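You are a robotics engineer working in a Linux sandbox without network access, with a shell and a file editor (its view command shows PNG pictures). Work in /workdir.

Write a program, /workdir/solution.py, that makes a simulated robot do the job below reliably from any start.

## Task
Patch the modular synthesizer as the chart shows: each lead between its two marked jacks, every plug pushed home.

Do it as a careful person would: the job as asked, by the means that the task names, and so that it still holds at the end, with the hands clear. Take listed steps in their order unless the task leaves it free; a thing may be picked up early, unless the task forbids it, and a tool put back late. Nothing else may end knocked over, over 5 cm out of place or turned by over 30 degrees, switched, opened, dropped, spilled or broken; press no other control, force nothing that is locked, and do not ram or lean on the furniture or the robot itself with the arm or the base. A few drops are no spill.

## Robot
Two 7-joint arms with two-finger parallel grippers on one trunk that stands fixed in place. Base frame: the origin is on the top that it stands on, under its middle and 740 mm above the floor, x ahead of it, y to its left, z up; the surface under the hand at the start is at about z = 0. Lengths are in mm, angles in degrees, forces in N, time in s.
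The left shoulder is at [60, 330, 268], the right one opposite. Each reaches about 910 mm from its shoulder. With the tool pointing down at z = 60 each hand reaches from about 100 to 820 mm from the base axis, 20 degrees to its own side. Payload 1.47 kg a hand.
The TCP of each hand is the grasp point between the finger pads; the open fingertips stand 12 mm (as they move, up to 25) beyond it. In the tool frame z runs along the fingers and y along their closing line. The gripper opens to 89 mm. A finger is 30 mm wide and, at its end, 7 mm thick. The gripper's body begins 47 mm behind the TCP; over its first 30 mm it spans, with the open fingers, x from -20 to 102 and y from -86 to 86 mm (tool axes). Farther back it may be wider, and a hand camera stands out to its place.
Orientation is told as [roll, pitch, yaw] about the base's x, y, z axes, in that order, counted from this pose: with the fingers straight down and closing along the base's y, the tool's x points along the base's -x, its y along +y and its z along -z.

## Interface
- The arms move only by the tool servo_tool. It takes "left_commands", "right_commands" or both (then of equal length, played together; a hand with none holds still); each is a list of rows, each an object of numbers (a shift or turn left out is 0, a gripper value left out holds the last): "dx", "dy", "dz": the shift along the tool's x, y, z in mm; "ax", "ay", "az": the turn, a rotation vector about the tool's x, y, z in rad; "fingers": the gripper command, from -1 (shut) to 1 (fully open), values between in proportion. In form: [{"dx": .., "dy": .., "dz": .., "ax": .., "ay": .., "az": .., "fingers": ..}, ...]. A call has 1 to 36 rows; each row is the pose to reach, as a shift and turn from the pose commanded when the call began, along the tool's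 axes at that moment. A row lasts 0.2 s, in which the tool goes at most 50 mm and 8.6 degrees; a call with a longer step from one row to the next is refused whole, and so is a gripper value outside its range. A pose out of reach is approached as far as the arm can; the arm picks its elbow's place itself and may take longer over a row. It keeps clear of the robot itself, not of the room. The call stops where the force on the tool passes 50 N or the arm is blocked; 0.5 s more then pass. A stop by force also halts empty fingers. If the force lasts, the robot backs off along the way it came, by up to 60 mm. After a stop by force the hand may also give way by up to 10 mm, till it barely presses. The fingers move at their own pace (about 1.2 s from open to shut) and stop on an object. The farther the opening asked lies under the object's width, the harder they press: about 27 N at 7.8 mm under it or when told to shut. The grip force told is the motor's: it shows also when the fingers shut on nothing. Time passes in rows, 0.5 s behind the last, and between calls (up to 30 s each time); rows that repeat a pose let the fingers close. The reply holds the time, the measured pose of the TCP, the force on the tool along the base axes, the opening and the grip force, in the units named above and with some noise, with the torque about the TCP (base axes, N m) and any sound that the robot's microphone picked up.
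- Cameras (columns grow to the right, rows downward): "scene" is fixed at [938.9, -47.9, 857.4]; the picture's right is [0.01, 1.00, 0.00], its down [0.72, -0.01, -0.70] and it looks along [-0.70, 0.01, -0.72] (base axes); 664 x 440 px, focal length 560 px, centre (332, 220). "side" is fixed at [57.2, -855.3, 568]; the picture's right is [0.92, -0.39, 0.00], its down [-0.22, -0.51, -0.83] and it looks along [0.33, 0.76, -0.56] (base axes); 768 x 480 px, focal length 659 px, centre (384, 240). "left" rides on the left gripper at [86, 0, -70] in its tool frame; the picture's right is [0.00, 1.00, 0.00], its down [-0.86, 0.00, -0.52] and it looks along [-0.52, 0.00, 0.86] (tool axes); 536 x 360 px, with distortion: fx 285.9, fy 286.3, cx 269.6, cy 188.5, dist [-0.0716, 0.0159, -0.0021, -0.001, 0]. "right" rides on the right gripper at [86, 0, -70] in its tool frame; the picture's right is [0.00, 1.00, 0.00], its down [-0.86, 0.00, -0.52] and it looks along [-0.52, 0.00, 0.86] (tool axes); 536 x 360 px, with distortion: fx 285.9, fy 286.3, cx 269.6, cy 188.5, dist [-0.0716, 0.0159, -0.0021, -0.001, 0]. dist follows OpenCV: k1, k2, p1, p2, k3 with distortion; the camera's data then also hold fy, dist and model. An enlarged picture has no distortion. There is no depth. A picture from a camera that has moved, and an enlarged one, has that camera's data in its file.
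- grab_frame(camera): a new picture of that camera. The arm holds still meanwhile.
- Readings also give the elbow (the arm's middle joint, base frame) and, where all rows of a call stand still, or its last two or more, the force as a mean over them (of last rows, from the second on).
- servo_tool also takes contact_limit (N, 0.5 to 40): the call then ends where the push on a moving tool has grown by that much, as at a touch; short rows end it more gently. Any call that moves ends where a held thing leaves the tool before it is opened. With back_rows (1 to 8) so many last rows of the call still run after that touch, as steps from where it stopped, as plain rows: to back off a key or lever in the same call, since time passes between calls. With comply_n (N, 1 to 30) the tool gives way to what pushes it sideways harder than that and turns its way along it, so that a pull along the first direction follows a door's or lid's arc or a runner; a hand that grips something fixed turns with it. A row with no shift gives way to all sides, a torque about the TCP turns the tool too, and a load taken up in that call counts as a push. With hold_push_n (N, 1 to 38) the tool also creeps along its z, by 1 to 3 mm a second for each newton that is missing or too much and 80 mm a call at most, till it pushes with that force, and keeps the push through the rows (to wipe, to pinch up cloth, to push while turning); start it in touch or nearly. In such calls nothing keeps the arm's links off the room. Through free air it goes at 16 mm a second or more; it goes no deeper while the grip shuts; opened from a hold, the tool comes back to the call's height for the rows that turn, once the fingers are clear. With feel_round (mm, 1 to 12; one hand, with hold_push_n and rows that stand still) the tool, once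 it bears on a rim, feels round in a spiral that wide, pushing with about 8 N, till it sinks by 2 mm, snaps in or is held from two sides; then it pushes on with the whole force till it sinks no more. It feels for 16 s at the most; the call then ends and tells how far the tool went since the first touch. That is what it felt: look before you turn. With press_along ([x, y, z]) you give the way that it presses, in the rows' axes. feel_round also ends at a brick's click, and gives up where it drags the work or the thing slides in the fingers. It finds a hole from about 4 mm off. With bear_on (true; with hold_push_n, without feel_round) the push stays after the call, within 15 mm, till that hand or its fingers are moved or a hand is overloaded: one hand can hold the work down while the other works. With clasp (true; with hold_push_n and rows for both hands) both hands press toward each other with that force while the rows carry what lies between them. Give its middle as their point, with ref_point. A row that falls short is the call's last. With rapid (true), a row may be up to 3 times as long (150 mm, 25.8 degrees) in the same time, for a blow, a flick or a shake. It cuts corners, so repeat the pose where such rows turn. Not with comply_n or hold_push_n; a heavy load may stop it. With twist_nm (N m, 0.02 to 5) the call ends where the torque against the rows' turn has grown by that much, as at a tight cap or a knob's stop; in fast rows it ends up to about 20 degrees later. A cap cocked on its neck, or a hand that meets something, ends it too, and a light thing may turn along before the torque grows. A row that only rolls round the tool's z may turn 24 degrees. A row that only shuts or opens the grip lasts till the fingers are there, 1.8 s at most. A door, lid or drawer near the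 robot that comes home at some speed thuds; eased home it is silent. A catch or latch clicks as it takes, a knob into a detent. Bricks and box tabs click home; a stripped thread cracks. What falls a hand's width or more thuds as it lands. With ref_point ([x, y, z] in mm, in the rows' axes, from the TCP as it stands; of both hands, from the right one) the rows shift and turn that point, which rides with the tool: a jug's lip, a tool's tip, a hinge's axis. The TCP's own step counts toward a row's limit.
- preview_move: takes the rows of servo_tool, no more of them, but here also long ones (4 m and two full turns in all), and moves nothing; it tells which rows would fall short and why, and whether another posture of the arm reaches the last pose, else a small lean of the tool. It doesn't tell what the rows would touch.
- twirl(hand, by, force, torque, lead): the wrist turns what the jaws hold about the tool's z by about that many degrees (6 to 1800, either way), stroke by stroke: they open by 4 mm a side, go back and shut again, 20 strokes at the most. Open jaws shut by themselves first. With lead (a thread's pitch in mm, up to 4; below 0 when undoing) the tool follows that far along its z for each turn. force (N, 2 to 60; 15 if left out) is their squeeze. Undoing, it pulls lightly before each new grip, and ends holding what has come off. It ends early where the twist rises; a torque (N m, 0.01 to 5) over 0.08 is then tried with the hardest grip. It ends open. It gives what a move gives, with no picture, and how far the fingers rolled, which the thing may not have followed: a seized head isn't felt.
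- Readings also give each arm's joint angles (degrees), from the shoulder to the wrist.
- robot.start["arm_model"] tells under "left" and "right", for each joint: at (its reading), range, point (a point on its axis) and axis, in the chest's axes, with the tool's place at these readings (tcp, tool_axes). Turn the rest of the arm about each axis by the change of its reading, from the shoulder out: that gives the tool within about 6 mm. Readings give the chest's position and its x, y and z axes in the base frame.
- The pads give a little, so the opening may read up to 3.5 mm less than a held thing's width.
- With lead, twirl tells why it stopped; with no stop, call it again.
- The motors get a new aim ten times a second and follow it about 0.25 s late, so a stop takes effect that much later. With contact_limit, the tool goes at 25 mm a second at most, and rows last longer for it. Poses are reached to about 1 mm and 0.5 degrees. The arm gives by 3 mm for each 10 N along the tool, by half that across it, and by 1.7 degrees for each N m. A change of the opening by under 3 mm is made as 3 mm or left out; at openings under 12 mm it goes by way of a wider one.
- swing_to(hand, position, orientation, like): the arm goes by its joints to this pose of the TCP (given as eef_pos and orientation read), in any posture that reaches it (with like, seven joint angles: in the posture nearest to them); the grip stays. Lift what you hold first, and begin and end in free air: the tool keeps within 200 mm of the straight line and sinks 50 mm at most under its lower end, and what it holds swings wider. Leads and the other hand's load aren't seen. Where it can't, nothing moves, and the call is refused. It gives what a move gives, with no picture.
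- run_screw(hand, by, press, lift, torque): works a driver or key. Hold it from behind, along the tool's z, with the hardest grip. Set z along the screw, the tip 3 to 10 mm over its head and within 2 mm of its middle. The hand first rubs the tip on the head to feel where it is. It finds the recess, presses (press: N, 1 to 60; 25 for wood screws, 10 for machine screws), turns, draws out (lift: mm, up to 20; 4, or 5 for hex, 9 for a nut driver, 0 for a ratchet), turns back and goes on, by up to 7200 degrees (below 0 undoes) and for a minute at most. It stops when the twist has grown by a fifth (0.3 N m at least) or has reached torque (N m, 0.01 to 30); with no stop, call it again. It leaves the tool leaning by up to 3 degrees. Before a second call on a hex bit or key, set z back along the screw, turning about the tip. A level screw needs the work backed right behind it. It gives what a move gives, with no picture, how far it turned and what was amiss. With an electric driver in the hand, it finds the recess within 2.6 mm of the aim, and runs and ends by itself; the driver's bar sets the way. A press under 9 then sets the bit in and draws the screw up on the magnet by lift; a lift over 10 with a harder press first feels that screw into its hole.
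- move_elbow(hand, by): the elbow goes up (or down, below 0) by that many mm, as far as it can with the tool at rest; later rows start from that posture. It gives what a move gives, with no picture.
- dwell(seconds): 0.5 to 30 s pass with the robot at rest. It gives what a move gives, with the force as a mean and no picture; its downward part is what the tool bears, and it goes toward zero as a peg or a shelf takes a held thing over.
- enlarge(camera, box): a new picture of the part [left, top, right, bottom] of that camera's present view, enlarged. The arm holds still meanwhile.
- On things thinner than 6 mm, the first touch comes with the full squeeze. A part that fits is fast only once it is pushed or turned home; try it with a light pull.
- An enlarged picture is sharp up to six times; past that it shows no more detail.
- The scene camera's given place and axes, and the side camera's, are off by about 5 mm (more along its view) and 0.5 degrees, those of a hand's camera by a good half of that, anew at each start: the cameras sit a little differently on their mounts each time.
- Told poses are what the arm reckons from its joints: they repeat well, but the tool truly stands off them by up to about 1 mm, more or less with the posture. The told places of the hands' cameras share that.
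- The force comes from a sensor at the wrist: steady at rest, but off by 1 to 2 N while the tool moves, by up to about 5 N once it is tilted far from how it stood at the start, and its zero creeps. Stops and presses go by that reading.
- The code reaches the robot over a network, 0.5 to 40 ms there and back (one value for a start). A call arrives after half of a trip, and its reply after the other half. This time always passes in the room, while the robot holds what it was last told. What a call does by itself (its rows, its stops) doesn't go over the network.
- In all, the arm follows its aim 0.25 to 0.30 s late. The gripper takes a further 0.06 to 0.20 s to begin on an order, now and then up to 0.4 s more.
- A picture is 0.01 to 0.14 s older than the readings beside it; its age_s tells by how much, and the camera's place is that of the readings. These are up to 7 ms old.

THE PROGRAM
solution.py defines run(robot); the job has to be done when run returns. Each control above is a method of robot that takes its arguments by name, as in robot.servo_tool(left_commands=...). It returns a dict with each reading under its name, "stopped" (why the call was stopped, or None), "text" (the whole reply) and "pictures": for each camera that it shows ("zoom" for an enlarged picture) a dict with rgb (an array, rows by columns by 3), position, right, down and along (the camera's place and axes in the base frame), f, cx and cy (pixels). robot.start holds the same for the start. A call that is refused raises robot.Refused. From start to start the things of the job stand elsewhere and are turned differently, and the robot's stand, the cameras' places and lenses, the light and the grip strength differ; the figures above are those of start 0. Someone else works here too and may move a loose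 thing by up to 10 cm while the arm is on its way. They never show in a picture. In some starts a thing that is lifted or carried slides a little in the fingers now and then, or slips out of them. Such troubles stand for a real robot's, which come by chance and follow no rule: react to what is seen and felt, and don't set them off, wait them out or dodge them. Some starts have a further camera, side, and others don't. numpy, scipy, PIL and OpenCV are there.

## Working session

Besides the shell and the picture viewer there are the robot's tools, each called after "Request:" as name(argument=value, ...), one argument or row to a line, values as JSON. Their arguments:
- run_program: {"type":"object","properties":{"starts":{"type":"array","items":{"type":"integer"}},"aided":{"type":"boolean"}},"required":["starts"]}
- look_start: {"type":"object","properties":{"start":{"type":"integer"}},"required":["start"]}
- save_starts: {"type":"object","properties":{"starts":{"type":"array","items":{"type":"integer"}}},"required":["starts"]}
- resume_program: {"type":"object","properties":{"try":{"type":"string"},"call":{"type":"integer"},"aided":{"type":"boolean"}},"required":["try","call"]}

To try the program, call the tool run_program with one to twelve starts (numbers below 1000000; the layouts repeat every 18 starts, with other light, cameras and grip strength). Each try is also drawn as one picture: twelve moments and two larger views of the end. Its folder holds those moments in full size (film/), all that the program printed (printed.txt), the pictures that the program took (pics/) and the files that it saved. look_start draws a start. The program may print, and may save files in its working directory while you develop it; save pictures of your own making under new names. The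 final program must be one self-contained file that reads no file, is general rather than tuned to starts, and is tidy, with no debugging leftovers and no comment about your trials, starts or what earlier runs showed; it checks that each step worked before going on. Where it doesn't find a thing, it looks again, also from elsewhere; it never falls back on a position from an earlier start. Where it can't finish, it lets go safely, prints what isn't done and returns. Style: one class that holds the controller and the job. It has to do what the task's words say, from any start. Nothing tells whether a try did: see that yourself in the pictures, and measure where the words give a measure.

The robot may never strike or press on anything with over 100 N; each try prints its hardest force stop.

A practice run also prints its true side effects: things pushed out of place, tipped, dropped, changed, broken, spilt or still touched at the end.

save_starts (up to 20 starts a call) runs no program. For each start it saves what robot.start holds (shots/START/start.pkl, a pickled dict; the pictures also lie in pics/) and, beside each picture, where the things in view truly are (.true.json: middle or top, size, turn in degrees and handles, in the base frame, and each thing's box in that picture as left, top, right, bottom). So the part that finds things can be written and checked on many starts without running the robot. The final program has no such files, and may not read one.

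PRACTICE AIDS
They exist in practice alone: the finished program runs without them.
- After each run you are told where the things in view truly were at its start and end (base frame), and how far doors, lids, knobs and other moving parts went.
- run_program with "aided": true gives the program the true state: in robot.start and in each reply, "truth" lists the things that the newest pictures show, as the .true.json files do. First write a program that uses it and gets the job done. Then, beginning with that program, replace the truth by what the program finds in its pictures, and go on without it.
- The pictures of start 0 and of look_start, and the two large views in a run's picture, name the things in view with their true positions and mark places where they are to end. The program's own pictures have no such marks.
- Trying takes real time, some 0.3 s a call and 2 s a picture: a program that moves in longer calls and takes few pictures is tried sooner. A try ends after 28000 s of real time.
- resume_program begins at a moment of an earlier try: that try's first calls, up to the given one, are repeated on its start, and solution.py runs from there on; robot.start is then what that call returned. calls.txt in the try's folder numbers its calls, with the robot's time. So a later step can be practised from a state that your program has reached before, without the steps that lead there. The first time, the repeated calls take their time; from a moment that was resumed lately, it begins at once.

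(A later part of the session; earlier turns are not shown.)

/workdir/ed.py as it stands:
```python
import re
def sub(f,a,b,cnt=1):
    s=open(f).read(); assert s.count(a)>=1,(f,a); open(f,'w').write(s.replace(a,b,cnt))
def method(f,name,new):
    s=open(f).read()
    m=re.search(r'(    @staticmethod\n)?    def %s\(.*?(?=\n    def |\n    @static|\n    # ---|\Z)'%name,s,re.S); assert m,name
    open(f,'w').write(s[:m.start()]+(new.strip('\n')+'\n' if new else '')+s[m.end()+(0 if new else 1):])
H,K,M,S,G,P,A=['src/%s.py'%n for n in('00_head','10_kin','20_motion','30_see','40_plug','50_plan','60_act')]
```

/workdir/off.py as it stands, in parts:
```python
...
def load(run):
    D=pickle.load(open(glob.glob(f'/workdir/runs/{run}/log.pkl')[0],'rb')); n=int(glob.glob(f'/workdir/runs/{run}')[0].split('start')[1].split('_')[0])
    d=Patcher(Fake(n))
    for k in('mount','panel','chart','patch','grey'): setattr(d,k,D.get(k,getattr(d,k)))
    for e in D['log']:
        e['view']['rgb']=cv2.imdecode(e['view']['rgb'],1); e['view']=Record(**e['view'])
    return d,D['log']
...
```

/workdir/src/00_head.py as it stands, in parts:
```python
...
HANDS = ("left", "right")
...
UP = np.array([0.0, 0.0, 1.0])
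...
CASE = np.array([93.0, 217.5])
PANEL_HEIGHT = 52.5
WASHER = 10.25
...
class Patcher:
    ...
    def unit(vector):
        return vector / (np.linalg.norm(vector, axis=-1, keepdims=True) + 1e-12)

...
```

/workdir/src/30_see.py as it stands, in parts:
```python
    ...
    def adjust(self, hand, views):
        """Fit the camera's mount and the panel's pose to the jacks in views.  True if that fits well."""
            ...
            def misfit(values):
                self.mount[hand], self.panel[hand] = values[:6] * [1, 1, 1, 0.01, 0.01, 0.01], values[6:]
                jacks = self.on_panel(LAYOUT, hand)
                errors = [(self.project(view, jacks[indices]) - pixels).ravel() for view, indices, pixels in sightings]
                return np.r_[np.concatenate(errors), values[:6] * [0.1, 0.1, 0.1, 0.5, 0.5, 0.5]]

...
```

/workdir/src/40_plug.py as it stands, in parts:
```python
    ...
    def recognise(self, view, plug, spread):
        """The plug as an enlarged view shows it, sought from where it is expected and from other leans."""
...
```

```bash
cd /workdir; cat off.py q4.py q1.py; ls runs | tr '\n' ' '; for r in runs/01[5-9]* runs/02*; do echo $r; cat $r/printed.txt | cut -c1-300 | head -12; done
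```

```text
import glob,pickle,sys
exec(''.join(open(f).read() for f in sorted(glob.glob('/workdir/src/[0-8]*.py'))))
np.set_printoptions(precision=1, suppress=True, linewidth=200)
class Fake:
    class Refused(Exception): pass
    def __init__(s,n): s.start=pickle.load(open(f'/workdir/shots/{n%18}/start.pkl','rb'))
def load(run):
    D=pickle.load(open(glob.glob(f'/workdir/runs/{run}/log.pkl')[0],'rb')); n=int(glob.glob(f'/workdir/runs/{run}')[0].split('start')[1].split('_')[0])
    d=Patcher(Fake(n))
    for k in('mount','panel','chart','patch','grey'): setattr(d,k,D.get(k,getattr(d,k)))
    for e in D['log']:
        e['view']['rgb']=cv2.imdecode(e['view']['rgb'],1); e['view']=Record(**e['view'])
    return d,D['log']
def mont(ims,cols,f='/workdir/v/a.png',w=None,h=None):
    w=w or ims[0].shape[1]; h=h or ims[0].shape[0]
    ims=[cv2.resize(i,(w,h),interpolation=cv2.INTER_AREA) for i in ims]
    while len(ims)%cols: ims.append(0*ims[0])
    cv2.imwrite(f,np.vstack([np.hstack(ims[i:i+cols]) for i in range(0,len(ims),cols)])[...,::-1])
RGB=dict(zip(COLOURS,([255,0,0],[60,120,255],[255,255,0],[0,255,0])))
def top(d,side=True):
    im=np.zeros((560,700,3),np.uint8)
    f=lambda p:np.stack([350-p[...,1]/2,330-p[...,0]/2],-1).astype(int)
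    g=lambda p:np.stack([350-p[...,1]/2,540-p[...,2]/2],-1).astype(int)
    cv2.rectangle(im,tuple(f(d.on_panel([92,214,0])).tolist()),tuple(f(d.on_panel([-92,-214,0])).tolist()),(90,90,90))
    for c,P in d.cords.items():
        for q in (f(P),g(P)): im[q[:,1].clip(0,559),q[:,0].clip(0,699)]=RGB[c]
    for p in d.loose:
        for h in(f,g): cv2.line(im,tuple(h(p.tip).tolist()),tuple(h(p.tip-53*p.axis).tolist()),(255,255,255))
    return im
def cmp(p,truth):
    T=[t for t in truth if t['name']==p.colour+' patch plug']; c=p.tip-36*p.axis
    if not T: return 'no truth'
    t=min(T,key=lambda t:np.linalg.norm(c-t['centre']))
    az=np.degrees(np.arctan2(p.axis[1],p.axis[0]))
    return '%s %.2f d%s az%.0f dyaw%.0f el%.0f(%s)'%(p.colour,p.score,c-t['centre'],az,(az+90-t['yaw']+90)%180-90,np.degrees(np.arcsin(p.axis[2])),t.get('tilt'))
from off import *
ims=[]
for run in sys.argv[2:]:
    d,L=load(run)
    for e in L:
        if e['tag']=='inspect': continue
        im=e['view'].rgb[::-1,::-1][:,88:448].copy(); cv2.putText(im,f'{run[-7:]} {e["tag"]}',(5,25),0,0.9,(255,255,255),2); ims.append(im)
mont(ims,int(sys.argv[1]),w=230,h=230)
from off import *
ims=[]
for a in sys.argv[2:]:
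    run,i=a.split(':'); d,L=load(run)
    for k in i.split(','):
        e=L[int(k)]; im=e['view'].rgb.copy(); cv2.putText(im,f'{run}:{k} {e["tag"]}',(5,20),0,0.6,(255,255,255),2); ims.append(im)
mont(ims,int(sys.argv[1]),w=536,h=358)
002_start0 003_start0 004_start0 005_start0 006_start0 006_start10 006_start3 007_start13 007_start2 007_start23 007_start28 007_start32 007_start43 007_start48 007_start8 008_start0 008_start43 008_start8 009_start8 010_start1 010_start11 010_start3 010_start8 011_start0 011_start1 011_start11 011_start14 011_start3 011_start8 012_start0 013_start0 013_start1 014_start0 014_start1 014_start11 014_start14 014_start2 014_start3 014_start5 014_start7 015_start3 016_start0 017_start1 018_start7 019_start2 020_start0 021_start1 022_start7 runs/015_start3

runs/016_start0

runs/017_start1

runs/018_start7

runs/019_start2
45.350936710073924 [ 0.4 -1.1 -0.4] [0.14, -0.01, 0.1] 9.5 [  47.9  -19.2    4.2  166.7 -138.6   15.6  -28.5]
48.80843009506219 [ 0.7 -1.  -0.4] [0.14, 0.0, 0.12] 9.5 [  48.4  -18.3    4.   166.6 -139.4   16.5  -27.3]
49.80843009506219 [ 0.7 -1.2 -0.2] [0.15, 0.01, 0.13] 9.5 [  48.6  -18.1    4.   166.6 -139.7   16.8  -27. ]
50.9084300950622 [ 0.6 -0.9 -0.3] [0.12, -0.01, 0.1] 9.5 [  48.7  -17.8    3.9  166.6 -139.9   17.   -26.7]
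51.7084300950622 [ 0.5 -1.  -0.3] [0.13, 0.0, 0.1] 9.5 [  48.9  -17.6    3.9  166.6 -140.1   17.2  -26.4]
52.7084300950622 [ 0.3 -1.1 -0.4] [0.15, -0.03, 0.1] 9.5 [  49.   -17.3    3.8  166.6 -140.4   17.4  -26.1]
53.80843009506219 [ 0.5 -1.2 -0.4] [0.16, -0.02, 0.12] 9.5 [  49.1  -17.1    3.8  166.6 -140.6   17.7  -25.8]
54.60843009506219 [ 0.6 -0.8 -0.3] [0.11, 0.0, 0.09] 9.5 [  49.3  -16.8    3.8  166.6 -140.8   17.9  -25.4]

runs/020_start0
A [0] 8.0/0 14.2/6 15.6/6 17.1/10 17.8/11 18.9/15 19.1/17 20.0/21 23.7/16 25.0/17 26.1/21 26.8/25 27.1/30 pull 27/17 27/2 26/-6 25/-19 23/-26 18/-22 17/-33 -1/-1 -5/0 slid [ 3.  -1.3  5.4]
B [0, 30, 0] 8.4/-0 11.7/8 16.0/6 16.8/10 17.2/14 18.2/17 18.7/20 19.6/22 23.4/16 25.2/16 28.0/16 pull 28/2 28/-10 28/-19 24/-23 20/-22 18/-28 6/-10 4/-17 0/-19 -14/-0 slid [0. 0. 0.]
stopped -20 5 [ 0.1  1.  -1.2]
C [0, 50, 50, -20, 0] 8.2/-0 14.9/0 17.6/0 19.5/0 21.8/1 23.7/1 25.6/1 28.2/1 pull 24/1 19/0 13/0 9/-0 4/-0 -1/-0 -7/0 slid [0. 0. 0.]
D [0, -30, -30, 25, 0] 7.7/0 15.6/0 17.7/0 19.6/0 21.6/1 24.4/1 26.2/1 28.3/1 pull 24/1 19/-0 14/0 9/0 3/-0 -1/-0 -6/-0 slid [0. 0. 0.]
lost w4@54; lost w0@77; lost w0@100
runs/021_start1
A [0] 8.5/1 12.3/7 16.6/5 17.4/8 18.4/11 19.1/15 19.6/18 20.3/21 24.6/16 25.2/19 26.2/22 26.6/27 pull 27/15 27/3 26/-6 25/-17 21/-21 11/-6 3/-0 -2/-0 -7/-0 slid [2.1 1.7 1.2]
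stopped 30 5 [ 0.6 -0.4 -0.3]
B [0, 30, 0] 8.2/-0 12.1/6 15.0/5 17.1/5 17.4/9 18.0/14 18.7/18 19.7/22 21.0/23 25.7/18 26.1/20 27.1/25 pull 27/12 27/-1 27/-11 24/-16 14/-4 7/-0 2/-0 -3/-1 -8/-0 slid [ 0.5  0.5 -0.8]
stopped 50 110 [ 0.3 -0.5 -0.6]
stopped 50 5 [ 0.5 -0.3 -0.6]
C [0, 50, 50, -20, 0] 8.3/1 12.4/8 16.4/5 17.5/8 17.6/13 18.6/16 19.2/20 19.4/25 25.2/16 26.9/17 27.3/22 pull 27/10 27/-3 27/-13 23/-15 11/0 7/-0 2/-0 -3/-0 -9/-0 slid [ 0.7  0.2 -1. ]
stopped 25 5 [ 0.8 -0.6 -0.6]
D [0, -55, -55, 25, 0] 8.4/0 14.0/4 16.2/4 17.7/8 17.6/11 18.3/15 19.5/19 19.8/23 25.1/15 27.0/16 pull 27/3 27/-7 26/-16 21/-17 8/-0 4/-1 -1/-0 -7/-0 slid [ 0.6 -0.2 -1.2]

runs/022_start7
A [0] 8.3/2 12.2/8 16.7/7 17.9/8 18.6/11 19.2/14 19.5/19 20.3/22 20.8/26 pull 21/15 21/3 20/-9 15/-6 8/-1 3/0 -3/-0 -8/-0 slid [ 1.5 -0.4 -1.1]
B [0, 30, 0] 8.8/1 12.3/8 15.0/9 17.0/8 18.2/10 18.3/18 18.3/23 20.1/23 20.6/26 25.0/20 26.1/22 26.9/26 27.3/30 pull 27/19 28/6 27/-6 27/-16 26/-26 13/-9 6/-1 0/-0 -4/-0 slid [ 2.6 -0.4 -1.5]
C [0, 50, 50, -20, 0] 9.1/0 12.2/8 15.2/7 16.7/8 17.0/13 17.1/19 17.1/25 19.7/23 20.3/26 pull 20/14 20/2 20/-9 13/-6 6/-2 2/-0 -4/-0 -8/-0 slid [ 0.5  0.5 -0.6]
D [0, -60, -60, 25, 0] 10.3/0 11.8/6 13.2/12 16.9/8 18.1/12 18.1/16 18.1/21 20.6/22 20.9/24 24.2/21 26.9/20 27.4/23 pull 27/12 27/3 27/-11 25/-21 22/-23 8/-2 2/0 -2/-1 -8/-1 slid [ 1.3 -0.6 -0.9]
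e3
```

```bash
cd /workdir; python3 q4.py 8 020_start0 021_start1 022_start7
```

```text
(no output)
```

View /workdir/v/a.png

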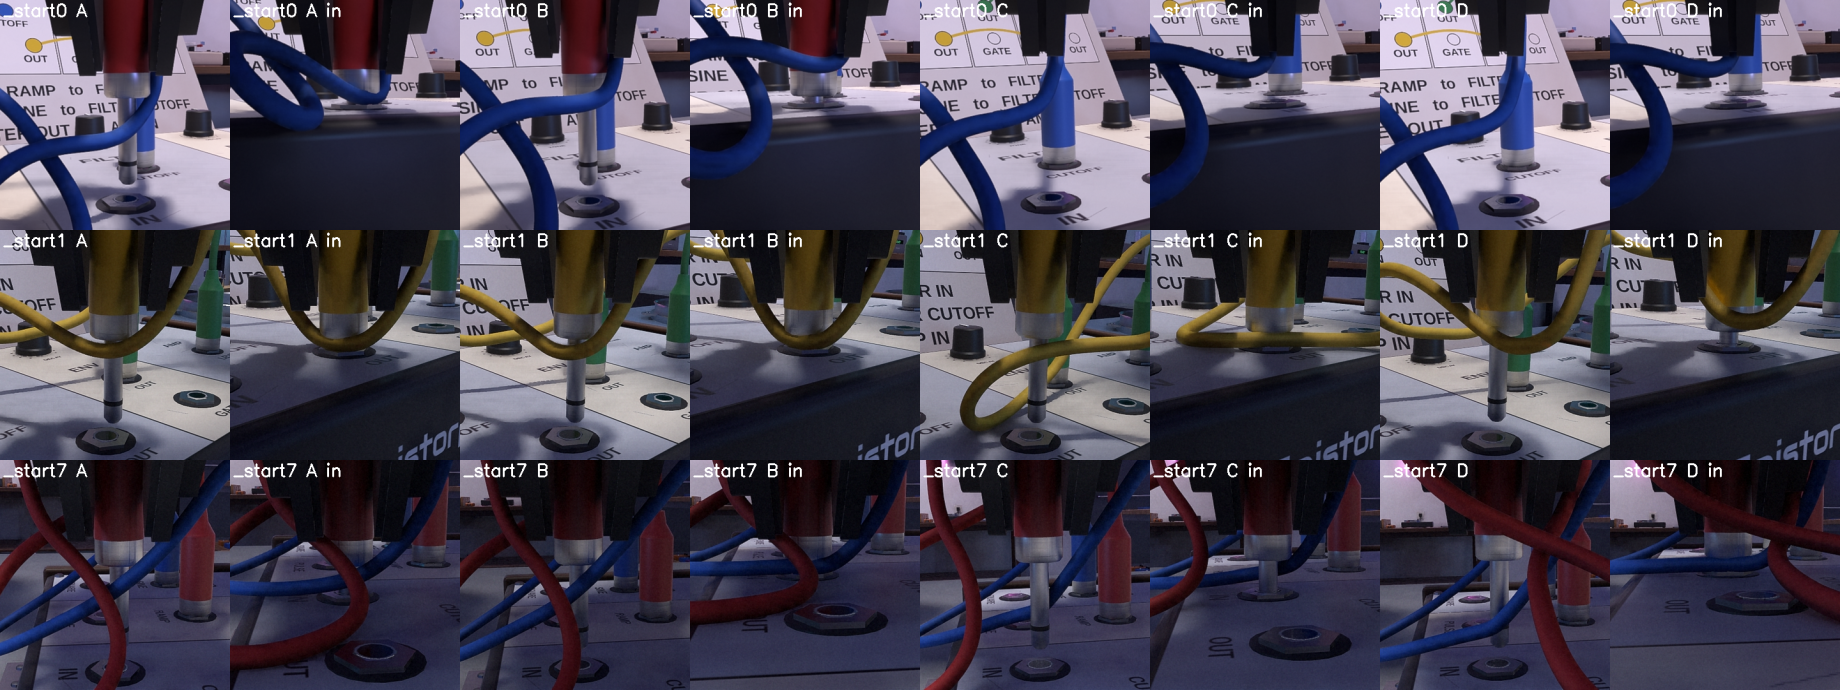

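```bash
cd /workdir; for r in runs/014_*; do echo $r; grep -h "PRESS" $r/trace.txt | sed 's/\[c[0-9]* [0-9]*s p[0-9]*\] PRESS//; s/\[.heard: snap.\]/S/' | awk '{printf "%s ",$1; for(i=4;i<=NF;i++) printf "%s ",$i; print ""}' | cut -c1-190; done | head -120
```

```text
runs/014_start0
True 16.0/8 17.3/14 17.4/21 20.2/19 23.2/20 26.2/17 29.2/16 S 30.9/22 
True 16.7/5 17.1/13 18.9/14 23.2/10 26.0/10 S 29.3/9 
True 15.5/10 15.5/19 19.9/16 23.0/15 27.2/12 S 29.3/13 
False 17.0/8 17.7/11 18.8/14 19.9/19 24.4/15 25.5/19 26.5/24 26.9/27 27.0/30 27.0/30 27.2/32 
False 16.3/3 18.8/5 20.8/7 21.9/11 23.4/13 25.0/18 26.3/21 
False 25.1/11 25.1/18 26.9/21 26.9/25 27.8/27 28.4/27 31.0/26 31.0/28 
False 16.4/2 18.8/3 20.2/6 22.1/8 23.7/12 24.3/18 24.8/23 
False 25.0/16 25.0/23 25.7/27 26.9/27 28.6/27 29.1/27 30.9/27 32.7/26 34.4/26 
False 16.1/1 18.4/2 19.6/7 20.4/12 21.3/16 21.9/23 21.9/28 22.3/35 
True 16.5/4 18.8/6 19.4/11 20.2/18 22.3/19 25.3/17 27.9/19 S 31.7/15 
True 17.8/4 19.3/10 21.3/13 24.3/12 26.8/12 S 29.9/12 
True 17.2/4 19.1/7 19.9/13 22.3/14 25.0/14 28.4/14 S 31.1/16 
True 18.1/2 20.0/4 21.4/9 25.0/8 27.4/8 S 30.9/8 
False 23.5/20 23.4/24 23.6/29 23.6/31 
False 17.3/-1 20.4/-1 23.2/1 24.0/6 24.0/13 24.0/19 24.0/27 25.1/31 25.5/34 
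False 21.1/13 21.2/20 21.3/24 23.4/24 24.5/25 25.6/25 
False 18.0/-1 21.2/-1 23.8/-1 24.6/4 25.0/7 
False 25.1/14 25.0/22 25.2/27 25.7/28 25.7/31 26.2/32 
False 16.0/-1 17.8/1 19.3/5 20.7/10 21.5/14 22.3/20 22.6/25 
False 26.0/14 26.0/22 26.6/26 27.8/27 28.5/26 28.7/30 
False 15.5/-0 17.7/2 19.6/5 21.3/7 22.4/13 23.3/18 24.3/21 24.9/27 
False 25.0/16 25.0/24 25.1/28 25.1/26 25.2/32 
False 15.4/-1 19.7/-1 22.2/-1 24.3/1 24.9/7 27.5/9 34.1/-0 
False 24.8/15 25.1/20 25.4/25 25.7/26 25.7/29 25.8/31 
False 16.7/-2 19.7/-1 22.5/-1 25.5/-1 28.4/-0 30.6/4 32.2/6 34.5/7 
False 19.8/12 20.0/19 20.1/24 20.2/29 
False 15.9/0 18.8/1 20.3/4 22.2/7 23.0/12 23.5/16 24.7/22 
runs/014_start1
True 17.1/8 18.2/13 19.2/17 23.0/13 26.4/13 S 29.2/14 
True 17.3/5 17.3/14 17.7/18 20.0/19 26.0/10 28.7/12 S 30.6/14 
True 16.7/8 18.0/13 19.9/16 23.1/14 26.9/13 S 29.4/14 
True 17.5/5 19.0/9 21.2/12 24.1/12 27.0/12 S 29.5/11 
True 16.9/5 18.2/10 19.3/14 21.0/17 24.4/16 27.3/16 S 30.0/16 
True 17.3/4 18.7/9 19.6/14 22.7/14 26.2/14 S 29.3/14 
False 16.8/5 18.3/8 18.5/14 20.0/18 24.6/15 25.6/19 26.2/25 26.8/28 27.5/29 28.3/29 28.9/29 31.9/26 32.8/28 33.7/28 34.7/28 
False 21.6/2 23.6/5 25.9/7 32.2/1 32.3/6 32.2/12 33.8/16 36.1/18 
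False 23.8/15 23.9/21 24.5/25 24.7/27 25.6/28 27.0/28 27.4/30 28.3/31 
False 16.5/2 18.3/5 20.1/8 21.8/10 22.4/14 23.2/21 23.7/25 
True 17.1/6 18.1/10 18.8/16 20.0/22 22.2/19 25.9/19 28.5/18 S 30.7/20 
False 24.9/16 24.9/22 24.9/27 25.2/31 25.5/33 
False 16.5/3 18.8/4 20.5/7 22.1/9 23.5/13 24.4/18 26.0/21 27.1/26 27.4/32 
False 24.5/17 24.8/24 25.0/29 25.4/31 28.7/27 29.2/30 30.5/31 31.6/32 33.0/30 33.8/30 34.3/32 
False 
True 26.1/13 26.8/17 27.8/22 S 30.4/20 
runs/014_start11
True 16.9/7 19.6/12 21.4/12 24.3/12 26.8/12 S 29.9/12 
True 16.7/9 17.6/14 18.5/20 19.6/23 23.7/18 26.5/18 S 29.8/18 
False 17.0/6 18.1/12 18.9/18 20.1/23 22.2/23 24.6/23 27.3/23 29.0/23 31.3/23 33.7/23 36.2/20 
False 15.0/3 17.3/4 19.3/6 
True 22.0/18 24.1/19 27.4/18 S 29.7/18 
True 17.3/6 18.6/11 20.3/13 23.4/13 26.8/13 S 29.6/13 
True 17.0/5 18.1/10 19.8/16 22.8/14 25.9/14 28.2/15 S 30.2/20 
True 17.3/6 18.4/10 20.6/12 24.1/12 26.9/12 S 29.4/13 
True 17.4/6 18.5/10 20.0/14 22.4/15 25.3/13 28.7/13 S 30.3/18 
True 17.1/6 18.1/10 18.8/14 19.7/19 25.1/13 27.9/13 S 30.1/14 
runs/014_start14
True 17.7/5 19.0/9 20.7/15 24.0/13 26.4/14 28.6/15 S 30.8/17 
True 16.0/5 18.8/7 19.7/12 20.8/18 23.6/17 27.2/16 S 30.6/15 
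True 17.9/5 18.4/13 19.8/15 21.8/18 25.1/17 27.7/17 S 30.8/17 
True 16.9/4 18.4/10 19.6/12 20.6/17 23.2/17 27.1/16 29.5/16 S 31.4/19 
True 17.4/3 19.5/8 20.9/12 24.5/9 27.9/9 S 30.8/10 
True 17.4/5 18.8/11 19.4/16 20.7/22 24.7/16 28.5/15 S 30.7/16 
True 16.7/5 18.9/9 19.7/13 20.6/16 21.0/21 25.0/18 27.7/18 S 30.9/15 
True 17.3/4 18.3/10 19.7/13 20.6/19 25.5/13 28.1/12 S 30.7/14 
runs/014_start2
True 17.1/5 18.3/9 18.9/13 19.7/19 23.8/16 26.8/15 S 29.8/16 
True 16.2/7 17.7/10 19.0/16 20.1/21 20.4/24 25.0/18 27.8/18 S 30.4/18 
True 17.7/4 19.8/9 22.1/9 25.0/9 27.7/9 S 30.2/11 
True 15.8/6 16.8/13 16.8/19 20.6/15 23.9/15 27.3/15 S 30.6/13 
True 17.1/4 18.1/10 19.0/17 20.1/21 24.4/15 27.2/15 S 30.4/14 
True 17.3/6 17.9/13 20.0/13 24.7/10 26.9/11 S 30.3/10 
True 17.4/5 18.2/10 19.4/15 23.9/12 26.4/11 S 29.6/11 
False 16.7/5 18.2/7 19.9/9 22.2/9 24.6/12 25.4/15 25.8/21 26.3/25 
False 18.3/-1 21.7/-1 24.6/-1 26.7/2 27.5/5 28.4/9 28.6/16 28.8/20 29.4/28 
False 26.0/13 26.6/21 27.8/23 29.5/24 31.6/24 32.2/26 33.1/28 33.9/30 34.3/32 
False 
True 27.5/10 28.4/15 S 28.9/20 
runs/014_start3
False 17.4/4 18.4/9 19.2/14 20.4/19 25.8/12 27.0/17 27.7/23 28.7/26 28.5/30 28.5/30 30.4/28 31.6/29 32.8/29 35.3/26 
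False 15.8/1 18.5/2 20.5/4 22.5/6 24.1/9 25.5/12 26.9/16 28.8/20 30.5/24 
False 26.5/15 26.6/22 27.4/25 29.6/24 29.7/29 29.7/31 29.9/33 
False 16.7/3 19.4/3 20.9/6 22.3/10 23.2/14 23.9/19 25.5/23 26.4/28 
True 17.2/3 17.5/6 19.5/9 22.4/9 25.4/9 28.0/9 S 30.0/10 
True 17.3/4 19.0/7 19.9/13 24.3/10 27.1/10 S 29.7/10 
True 17.0/6 17.9/13 18.7/18 22.0/18 24.7/17 S 28.4/16 
True 17.2/5 19.3/10 21.5/10 24.7/10 27.0/10 S 29.6/12 
True 17.0/4 18.8/10 21.6/10 24.8/9 27.8/9 S 29.8/12 
True 16.9/6 18.9/10 21.7/10 25.2/9 28.0/10 S 29.8/12 
True 26.2/10 S 29.2/11 
True 16.7/4 18.5/8 20.2/10 23.6/8 27.0/8 S 30.1/8 
runs/014_start5
True 12.0/24 19.3/12 20.3/19 24.3/14 27.0/14 S 29.8/13 
False 13.0/23 22.3/7 23.2/13 24.0/17 25.3/20 27.0/21 29.4/22 30.5/22 36.7/14 
False 
True 17.3/4 18.7/7 19.4/12 20.6/17 25.5/12 28.2/12 S 31.2/13 
True 16.8/5 18.8/8 19.9/13 20.8/18 25.0/15 27.8/15 S 30.4/15 
True 17.5/4 18.6/10 19.8/15 20.4/21 24.0/17 27.3/17 S 30.3/15 
True 16.8/6 18.8/8 19.4/14 20.1/20 21.1/23 24.8/16 28.1/18 S 31.0/17 
True 24.2/12 25.2/17 S 28.5/15 
True 16.3/7 16.9/13 17.9/17 23.4/12 25.7/13 S 28.8/13 
True 16.5/10 17.1/16 18.0/20 20.1/19 23.7/17 S 27.4/17 
runs/014_start7
True 17.9/3 19.9/6 22.3/8 25.1/8 28.2/8 S 30.6/9 
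True 17.4/4 17.6/9 19.1/14 20.3/19 25.4/13 28.6/12 S 30.9/13 
True 17.8/4 19.6/8 20.2/12 24.3/10 26.8/10 S 30.4/10 
False 16.8/7 18.2/10 19.2/16 19.9/21 20.4/26 23.5/20 25.8/20 26.9/26 27.2/28 27.5/30 27.5/32 
False 16.0/4 
True 17.3/4 18.7/9 20.0/13 22.9/14 26.5/12 S 29.2/13 
True 17.0/4 17.7/11 19.4/16 20.1/20 25.4/14 28.3/13 S 30.8/16 
True 17.2/4 18.8/9 20.1/14 24.5/10 27.5/10 S 29.9/12 
True 16.0/9 18.2/12 19.3/16 20.1/20 22.0/22 23.4/24 24.9/27 25.2/27 26.3/29 26.3/30 S 28.7/28 
False 26.1/14 26.1/21 27.3/25 28.0/25 29.9/25 32.5/25 33.8/25 36.5/25 
False 15.9/0 18.8/1 19.7/6 20.6/9 21.1/15 21.5/20 22.1/26 22.6/33 
False 26.5/14 26.6/19 26.8/23 
False 17.3/-1 20.6/-1 23.3/-0 25.0/2 25.3/8 25.5/14 25.4/20 25.6/25 
False 26.2/13 26.2/20 26.2/22 
False 17.4/-0 19.8/-0 22.7/0 24.0/5 24.3/10 24.5/15 24.9/20 25.2/27 
False 26.2/13 26.3/20 26.2/24 27.7/24 29.2/25 30.9/26 32.7/24 
False 15.8/3 19.5/3 21.6/4 23.3/7 24.2/11 24.3/19 24.4/24 
```

```bash
cd /workdir; for r in runs/014_*; do echo $r $(grep -h " cal " $r/trace.txt | cut -c1-150 | sed 's/\[c[0-9]* [0-9]*s p[0-9]*\]//' | tr '\n' ' ') ; echo "   ENTER" $(grep -h ENTER $r/trace.txt | awk '{print $NF}') " leg touches:" $(grep -c "touch leg" $r/trace.txt) "plan" $(grep -h PLAN $r/trace.txt | awk '{print $NF}' | head -8); done; python3 - <<'E'
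from off import *
d,L=load('014_start5')
print([ (t['name'],t.get('centre') or t.get('top')) for t in L[0]['truth'] if 'plug' not in t['name']][:20])
print([(e['tag'],e['view'].hand) for e in L[:16]])
E
```

```text
runs/014_start0 cal right True [ 0.1 0.9 -4.2 -0.1 -0.2 0.2] [300.5 -41.2 54.2 0.1] [477.5 -24.8 4.9] cal left True [-1.3 2.5 -2.7 0.3 -0.3 -0.3] [300.6 -40.3 51. -0.1] [477.5 -24.8 4.9]
   ENTER 1 1 1 1 1 1 1 1  leg touches: 2 plan 5s 4s 3s 3s 3s 2s 1s 0s
runs/014_start1 cal right True [-0.8 2.3 -2.4 -0. -0. -0.1] [351.3 9.7 53.1 0. ] [507.3 26.8 -7. ] cal left True [-1.7 -1.6 0.5 -0.1 0. -0.4] [351. 9.8 51.3 -0.1] [507.3 26.8 -7. ]
   ENTER 1 1 1 1 1 1 1 1  leg touches: 0 plan 6s 4s 3s 0s 5s 5s 3s 3s
runs/014_start11 cal right True [-1. -1.9 0.6 0. 0.3 -0.3] [349.2 59.7 52.1 -0. ] [513.2 13.6 8.2] cal left True [ 2.1 3.2 4.7 0.2 -0.3 0.3] [351.4 61.3 50.9 0.3] [513.2 13.6 8.2]
   ENTER 1 1 1 1 1 1 1 1  leg touches: 0 plan 5s 4s 4s 3s 3s 3s 0s 5s
runs/014_start14 cal right True [ 1.4 1.5 -2.4 0. -0.2 0. ] [299.6 -40.3 54. -0. ] [439.6 -55.4 -0.8] cal left True [ 1.1 -1.8 -1.4 0.1 0.3 -0.3] [301.1 -39.9 52.8 0. ] [439.6 -55.4 -0.8]
   ENTER 1 1 2 1 1 1 1 1  leg touches: 0 plan 4s 4s 4s 3s 0s 4s 5s 4s
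runs/014_start2 cal right True [ 0.4 -0.4 0.1 0.3 -0.1 0.1] [350.8 -39. 52.2 0.2] [507.8 -67.3 6.2] cal left True [-0.2 1.8 -4.1 0.2 -0.3 0.1] [351.8 -39.1 51.4 0.2] [507.8 -67.3 6.2]
   ENTER 1 3 1 1 1 3 1 1  leg touches: 21 plan 5s 5s 3s 3s 3s 1s 0s 3s
runs/014_start3 cal right True [-0.2 3. -4.9 0.1 -0.4 0.1] [350.7 -90.2 51.7 0.1] [525.7 -10.8 1.1] cal left True [ 1.2 -0.9 -1. -0. 0. -0. ] [350.5 -89.5 52.2 0. ] [525.7 -10.8 1.1]
   ENTER 1 1 1 1 1 1 1 1  leg touches: 0 plan 4s 4s 4s 2s 3s 0s 5s 3s
runs/014_start5 cal right True [-1.4 0. 3.7 0.3 -0.1 0.2] [351.1 10.5 54.2 0.2] [535.1 -38.7 1.2] cal left True [-2.9 0.5 -1.4 -0.3 -0.1 -0.1] [351.9 10.1 50. -0.2] [535.1 -38.7 1.2]
   ENTER 3 5 1 2 1 1 3 1  leg touches: 0 plan 4s 4s 3s 3s 3s 3s 7s 5s
runs/014_start7 cal right True [-1.5 1. 1. -0. 0.1 0.1] [350.4 -40.2 52.6 0. ] [511.4 -57.1 -2.5] cal left True [ 1. 2.2 0.1 0.1 0.1 -0.2] [350.9 -40. 51.8 -0.1] [511.4 -57.1 -2.5]
   ENTER 1 1 1 1 1 1 1 1  leg touches: 0 plan 5s 5s 3s 3s 3s 0s 4s 4s
[('red patch lead', [290.0, 257.0, 4.0]), ('blue patch lead', [372.0, 374.0, 4.0]), ('yellow patch lead', [422.0, -291.0, 4.0]), ('green patch lead', [318.0, -335.0, 11.0]), ('modular decay knob', [412.0, -54.0, 62.0]), ('modular tone knob', [412.0, 30.0, 62.0]), ('modular volume knob', [412.0, -138.0, 62.0]), ('modular pitch knob', [412.0, 114.0, 62.0])]
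[('cal', 'right'), ('cal', 'right'), ('cal', 'right'), ('cal', 'right'), ('cal', 'right'), ('cal', 'right'), ('cal', 'right'), ('cal', 'left'), ('cal', 'left'), ('cal', 'left'), ('cal', 'left'), ('cal', 'left'), ('cal', 'left'), ('survey', 'left'), ('survey', 'left'), ('survey', 'left')]
```

```bash
cd /workdir; python3 - <<'E'
from ed import *
sub(S,"""                return np.r_[np.concatenate(errors), values[:6] * [0.1, 0.1, 0.1, 0.5, 0.5, 0.5]]""","""                return np.r_[np.concatenate(errors), values[:6] * [0.1, 0.1, 0.1, 0.5, 0.5, 0.5],
                             np.full(NW, 0.3 * (values[8] - PANEL_HEIGHT))]""")
sub(H,"PANEL_HEIGHT = 52.5","PANEL_HEIGHT = 52.0")
E
cat > c1.py <<'E'
import off
from off import *
for run in ('014_start0','014_start5','014_start14','014_start11','014_start2'):
    d,L=load(run); m0=dict(d.mount); p0=dict(d.panel)
    k=[t for t in L[0]['truth'] if 'pitch knob' in t['name']] or [t for e in L for t in e['truth'] if 'pitch knob' in t['name']]
    T=np.array(k[0]['centre'])-[62,104,10]
    for h in HANDS:
        V=[e['view'] for e in L if e['tag']=='cal' and e['view'].hand==h][-6:]
        H_=[e for e in L if e['tag']=='inspect' and e['view'].hand==h and e['held'] is not None and not e['held'].behind]
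        H_=[e for e in H_ if (e['pose'][1]@e['held'].axis)[2]<-0.98][:4]
        for NW in (0,5,40):
            off.NW=NW; d.adjust(h,V); er=[]
            for e in H_:
                p=d.recognise(e['view'],e['arg'][0],3); c=p.tip-36*p.axis
                t=min([t for t in e['truth'] if t['name']==p.colour+' patch plug'],key=lambda t:np.linalg.norm(c-t['centre']))
                er.append(c-t['centre']-(d.panel[h][:3]-T))
            print(run,h,NW,'panel',d.panel[h][:3]-T,'mount',d.mount[h]*[1,1,1,57,57,57],'err',np.mean(er,0),'rms xy %.1f'%np.sqrt(np.mean(np.sum(np.array(er)[:,:2]**2,1))))
E
time python3 c1.py
```

```text
014_start0 left 0 panel [ 0.6 -0.3 -1. ] mount [-1.3  2.5 -2.7  0.3 -0.3 -0.3] err [-1.4  1.  -0.2] rms xy 2.2
014_start0 left 5 panel [ 0.5 -0.2 -0.5] mount [-1.3  2.8 -3.1  0.3 -0.3 -0.3] err [-1.4  0.8 -0.4] rms xy 2.0
014_start0 left 40 panel [ 0.5 -0.2 -0.1] mount [-1.2  3.  -3.5  0.3 -0.3 -0.3] err [-1.4  0.6 -0.5] rms xy 1.8
014_start0 right 0 panel [ 0.5 -1.2  2.1] mount [ 0.1  0.9 -4.2 -0.1 -0.2  0.2] err [-0.7  0.4 -1.7] rms xy 1.1
014_start0 right 5 panel [ 0.7 -1.1  1.2] mount [ 0.1  0.3 -3.4 -0.1 -0.2  0.2] err [-0.8  0.2 -1.3] rms xy 1.1
014_start0 right 40 panel [ 0.8 -1.   0.2] mount [ 0.1 -0.3 -2.5 -0.1 -0.2  0.2] err [-0.6  0.  -0.9] rms xy 0.9
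014_start5 left 0 panel [ 1.9  0.1 -2. ] mount [-3.   0.3 -1.4 -0.3 -0.1 -0.1] err [-3.6 -0.6  0.2] rms xy 4.2
014_start5 left 5 panel [ 1.8  0.2 -1.2] mount [-2.9  0.9 -2.2 -0.3 -0.1 -0. ] err [-3.2 -0.7 -0.1] rms xy 3.7
014_start5 left 40 panel [ 1.6  0.2 -0.2] mount [-2.7  1.6 -3.  -0.4 -0.1 -0. ] err [-2.8 -0.8 -0.4] rms xy 3.3
014_start5 right 0 panel [1.1 0.5 2.2] mount [-1.4  0.   3.7  0.3 -0.1  0.2] err [-2.   0.5 -1.6] rms xy 2.2
014_start5 right 5 panel [1.2 0.6 1.3] mount [-1.4 -0.4  4.5  0.3 -0.1  0.2] err [-1.7  0.2 -1.2] rms xy 1.8
014_start5 right 40 panel [1.4 0.7 0.3] mount [-1.3 -1.1  5.4  0.4 -0.1  0.3] err [-1.4 -0.3 -0.8] rms xy 1.5
014_start14 left 0 panel [1.1 0.1 0.8] mount [ 1.1 -1.8 -1.4  0.1  0.3 -0.3] err [-1.6  0.  -1.3] rms xy 1.8
014_start14 left 5 panel [1.2 0.1 0.4] mount [ 1.1 -2.1 -1.1  0.1  0.3 -0.3] err [-1.5  0.1 -1.1] rms xy 1.7
014_start14 left 40 panel [1.2 0.  0.1] mount [ 1.  -2.3 -0.8  0.2  0.3 -0.3] err [-1.4  0.2 -1. ] rms xy 1.6
014_start14 right 0 panel [-0.4 -0.3  2. ] mount [ 1.4  1.5 -2.4  0.  -0.2  0. ] err [-0.4  0.5 -1. ] rms xy 0.9
014_start14 right 5 panel [-0.2 -0.3  1.2] mount [ 1.4  1.  -1.7  0.  -0.2  0.1] err [-0.4  0.2 -0.7] rms xy 0.6
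014_start14 right 40 panel [-0.1 -0.2  0.3] mount [ 1.5  0.4 -0.8  0.1 -0.2  0.1] err [-0.5 -0.1 -0.4] rms xy 0.6
014_start11 left 0 panel [ 1.4  1.3 -1.2] mount [ 2.1  3.2  4.7  0.2 -0.3  0.3] err [-0.8 -0.1 -0.2] rms xy 1.1
014_start11 left 5 panel [ 1.3  1.3 -0.6] mount [ 2.2  3.5  4.3  0.2 -0.3  0.3] err [-0.9 -0.3 -0.4] rms xy 1.2
014_start11 left 40 panel [ 1.2  1.4 -0.1] mount [ 2.2  3.9  3.8  0.2 -0.3  0.3] err [-0.9 -0.3 -0.7] rms xy 1.2
014_start11 right 0 panel [-0.8 -0.3  0.1] mount [-1.  -1.9  0.6  0.   0.3 -0.3] err [ 0.1 -0.3 -0.4] rms xy 0.6
014_start11 right 5 panel [-0.8 -0.3  0.1] mount [-1.  -1.9  0.6  0.   0.3 -0.3] err [ 0.1 -0.3 -0.4] rms xy 0.6
014_start11 right 40 panel [-0.8 -0.3  0. ] mount [-1.  -1.9  0.6  0.   0.3 -0.3] err [ 0.1 -0.3 -0.4] rms xy 0.7
014_start2 left 0 panel [ 1.8  0.9 -0.5] mount [-0.2  1.8 -4.1  0.2 -0.3  0.1] err [-2.2  0.1 -0.7] rms xy 2.2
014_start2 left 5 panel [ 1.8  0.9 -0.3] mount [-0.2  2.  -4.4  0.2 -0.3  0.1] err [-2.1 -0.1 -0.8] rms xy 2.2
014_start2 left 40 panel [ 1.7  0.9 -0.1] mount [-0.1  2.1 -4.5  0.2 -0.3  0.1] err [-2.1 -0.2 -0.9] rms xy 2.1
014_start2 right 0 panel [0.8 1.  0.2] mount [ 0.4 -0.4  0.1  0.3 -0.1  0.1] err [-2.5 -0.3 -0.6] rms xy 2.9
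014_start2 right 5 panel [0.9 1.  0.1] mount [ 0.4 -0.4  0.2  0.3 -0.1  0.1] err [-2.6 -0.3 -0.6] rms xy 2.9
014_start2 right 40 panel [0.9 1.  0. ] mount [ 0.4 -0.5  0.3  0.3 -0.1  0.1] err [-2.6 -0.3 -0.6] rms xy 2.9
real	0m17.987s
user	0m17.681s
sys	0m0.415s
```

```bash
cd /workdir; cat > c1.py <<'E'
import off
from off import *
off.NW=60; A=[]
for run in sorted(r[5:] for r in glob.glob('runs/014*')):
    d,L=load(run)
    k=[t for e in L for t in e['truth'] if 'pitch knob' in t['name']]
    T=np.array(k[0]['centre'])-[62,104,10]
    for h in HANDS:
        V=[e['view'] for e in L if e['tag']=='cal' and e['view'].hand==h][-6:]
        H_=[e for e in L if e['tag']=='inspect' and e['view'].hand==h and e['held'] is not None and not e['held'].behind]
        H_=[e for e in H_ if (e['pose'][1]@e['held'].axis)[2]<-0.98][:4]
        d.adjust(h,V); er=[]
        for e in H_:
            p=d.recognise(e['view'],e['arg'][0],3); c=p.tip-36*p.axis
            t=min([t for t in e['truth'] if t['name']==p.colour+' patch plug'],key=lambda t:np.linalg.norm(c-t['centre']))
            s=d.unit(-e['pose'][1][:,2]*[1,1,0]); F=np.array([s,np.cross(UP,s),UP])
            er.append(np.r_[F@(c-t['centre']),F@(d.panel[h][:3]-T),F@(c-t['centre']-(d.panel[h][:3]-T))])
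        A+=er; print(run,h,np.mean(er,0),np.std(er,0)[6:])
print(np.mean(A,0),np.std(A,0))
E
python3 c1.py
```

```text
014_start0 left [-1.  -0.8 -0.6  0.1  0.3 -0.1 -1.  -1.1 -0.5] [0.9 0.5 0.1]
014_start0 right [-0.8  0.5 -0.7 -1.   0.2  0.2  0.2  0.2 -0.9] [0.4 0.7 0.3]
014_start1 left [-0.  -0.6 -0.5  0.1  0.5 -0.1 -0.1 -1.1 -0.4] [0.6 0.3 0.3]
014_start1 right [-1.1 -0.5  0.1 -1.2 -0.8  0.1  0.1  0.2  0. ] [0.3 0.2 0.2]
014_start11 left [-0.2 -0.9 -0.8 -0.8 -0.2 -0.1  0.7 -0.7 -0.7] [0.8 0.2 0.5]
014_start11 right [ 0.3  0.9 -0.4  0.6  0.6  0.  -0.3  0.3 -0.4] [0.5 0.2 0.3]
014_start14 left [-0.1 -0.4 -0.9 -0.9  0.5  0.1  0.8 -0.9 -1. ] [0.6 0.9 0.2]
014_start14 right [-0.2  0.1 -0.2 -0.   0.1  0.2 -0.2  0.1 -0.4] [0.4 0.4 0.2]
014_start2 left [-0.8 -0.1 -0.9 -0.4  1.7 -0.  -0.4 -1.8 -0.9] [1.  0.4 0.1]
014_start2 right [-2.1 -0.2 -0.6  0.3  0.6  0.  -2.4 -0.9 -0.6] [1.  1.  0.3]
014_start3 left [-0.5  0.1 -0.6 -0.1 -0.1  0.  -0.4  0.1 -0.6] [0.5 0.8 0.2]
014_start3 right [-0.7  0.2 -0.4 -0.3 -0.1 -0.  -0.4  0.3 -0.3] [0.6 0.9 0.3]
014_start5 left [-1.7 -0.6 -0.5  1.1  0.1 -0.1 -2.9 -0.7 -0.4] [0.9 0.7 0.2]
014_start5 right [ 0.2 -0.2 -0.5 -0.5 -1.4  0.2  0.7  1.2 -0.7] [0.3 0.5 0.1]
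014_start7 left [ 0.1 -0.4 -1.1  0.3  0.5 -0.  -0.2 -0.9 -1.1] [1.1 0.6 0.5]
014_start7 right [-0.2 -0.6 -0.5  0.1  0.1  0.1 -0.3 -0.6 -0.5] [0.6 0.6 0.3]
[-0.6 -0.2 -0.6 -0.2  0.2  0.  -0.4 -0.4 -0.6] [0.9 0.6 0.4 0.8 0.8 0.1 1.2 1.  0.4]
```

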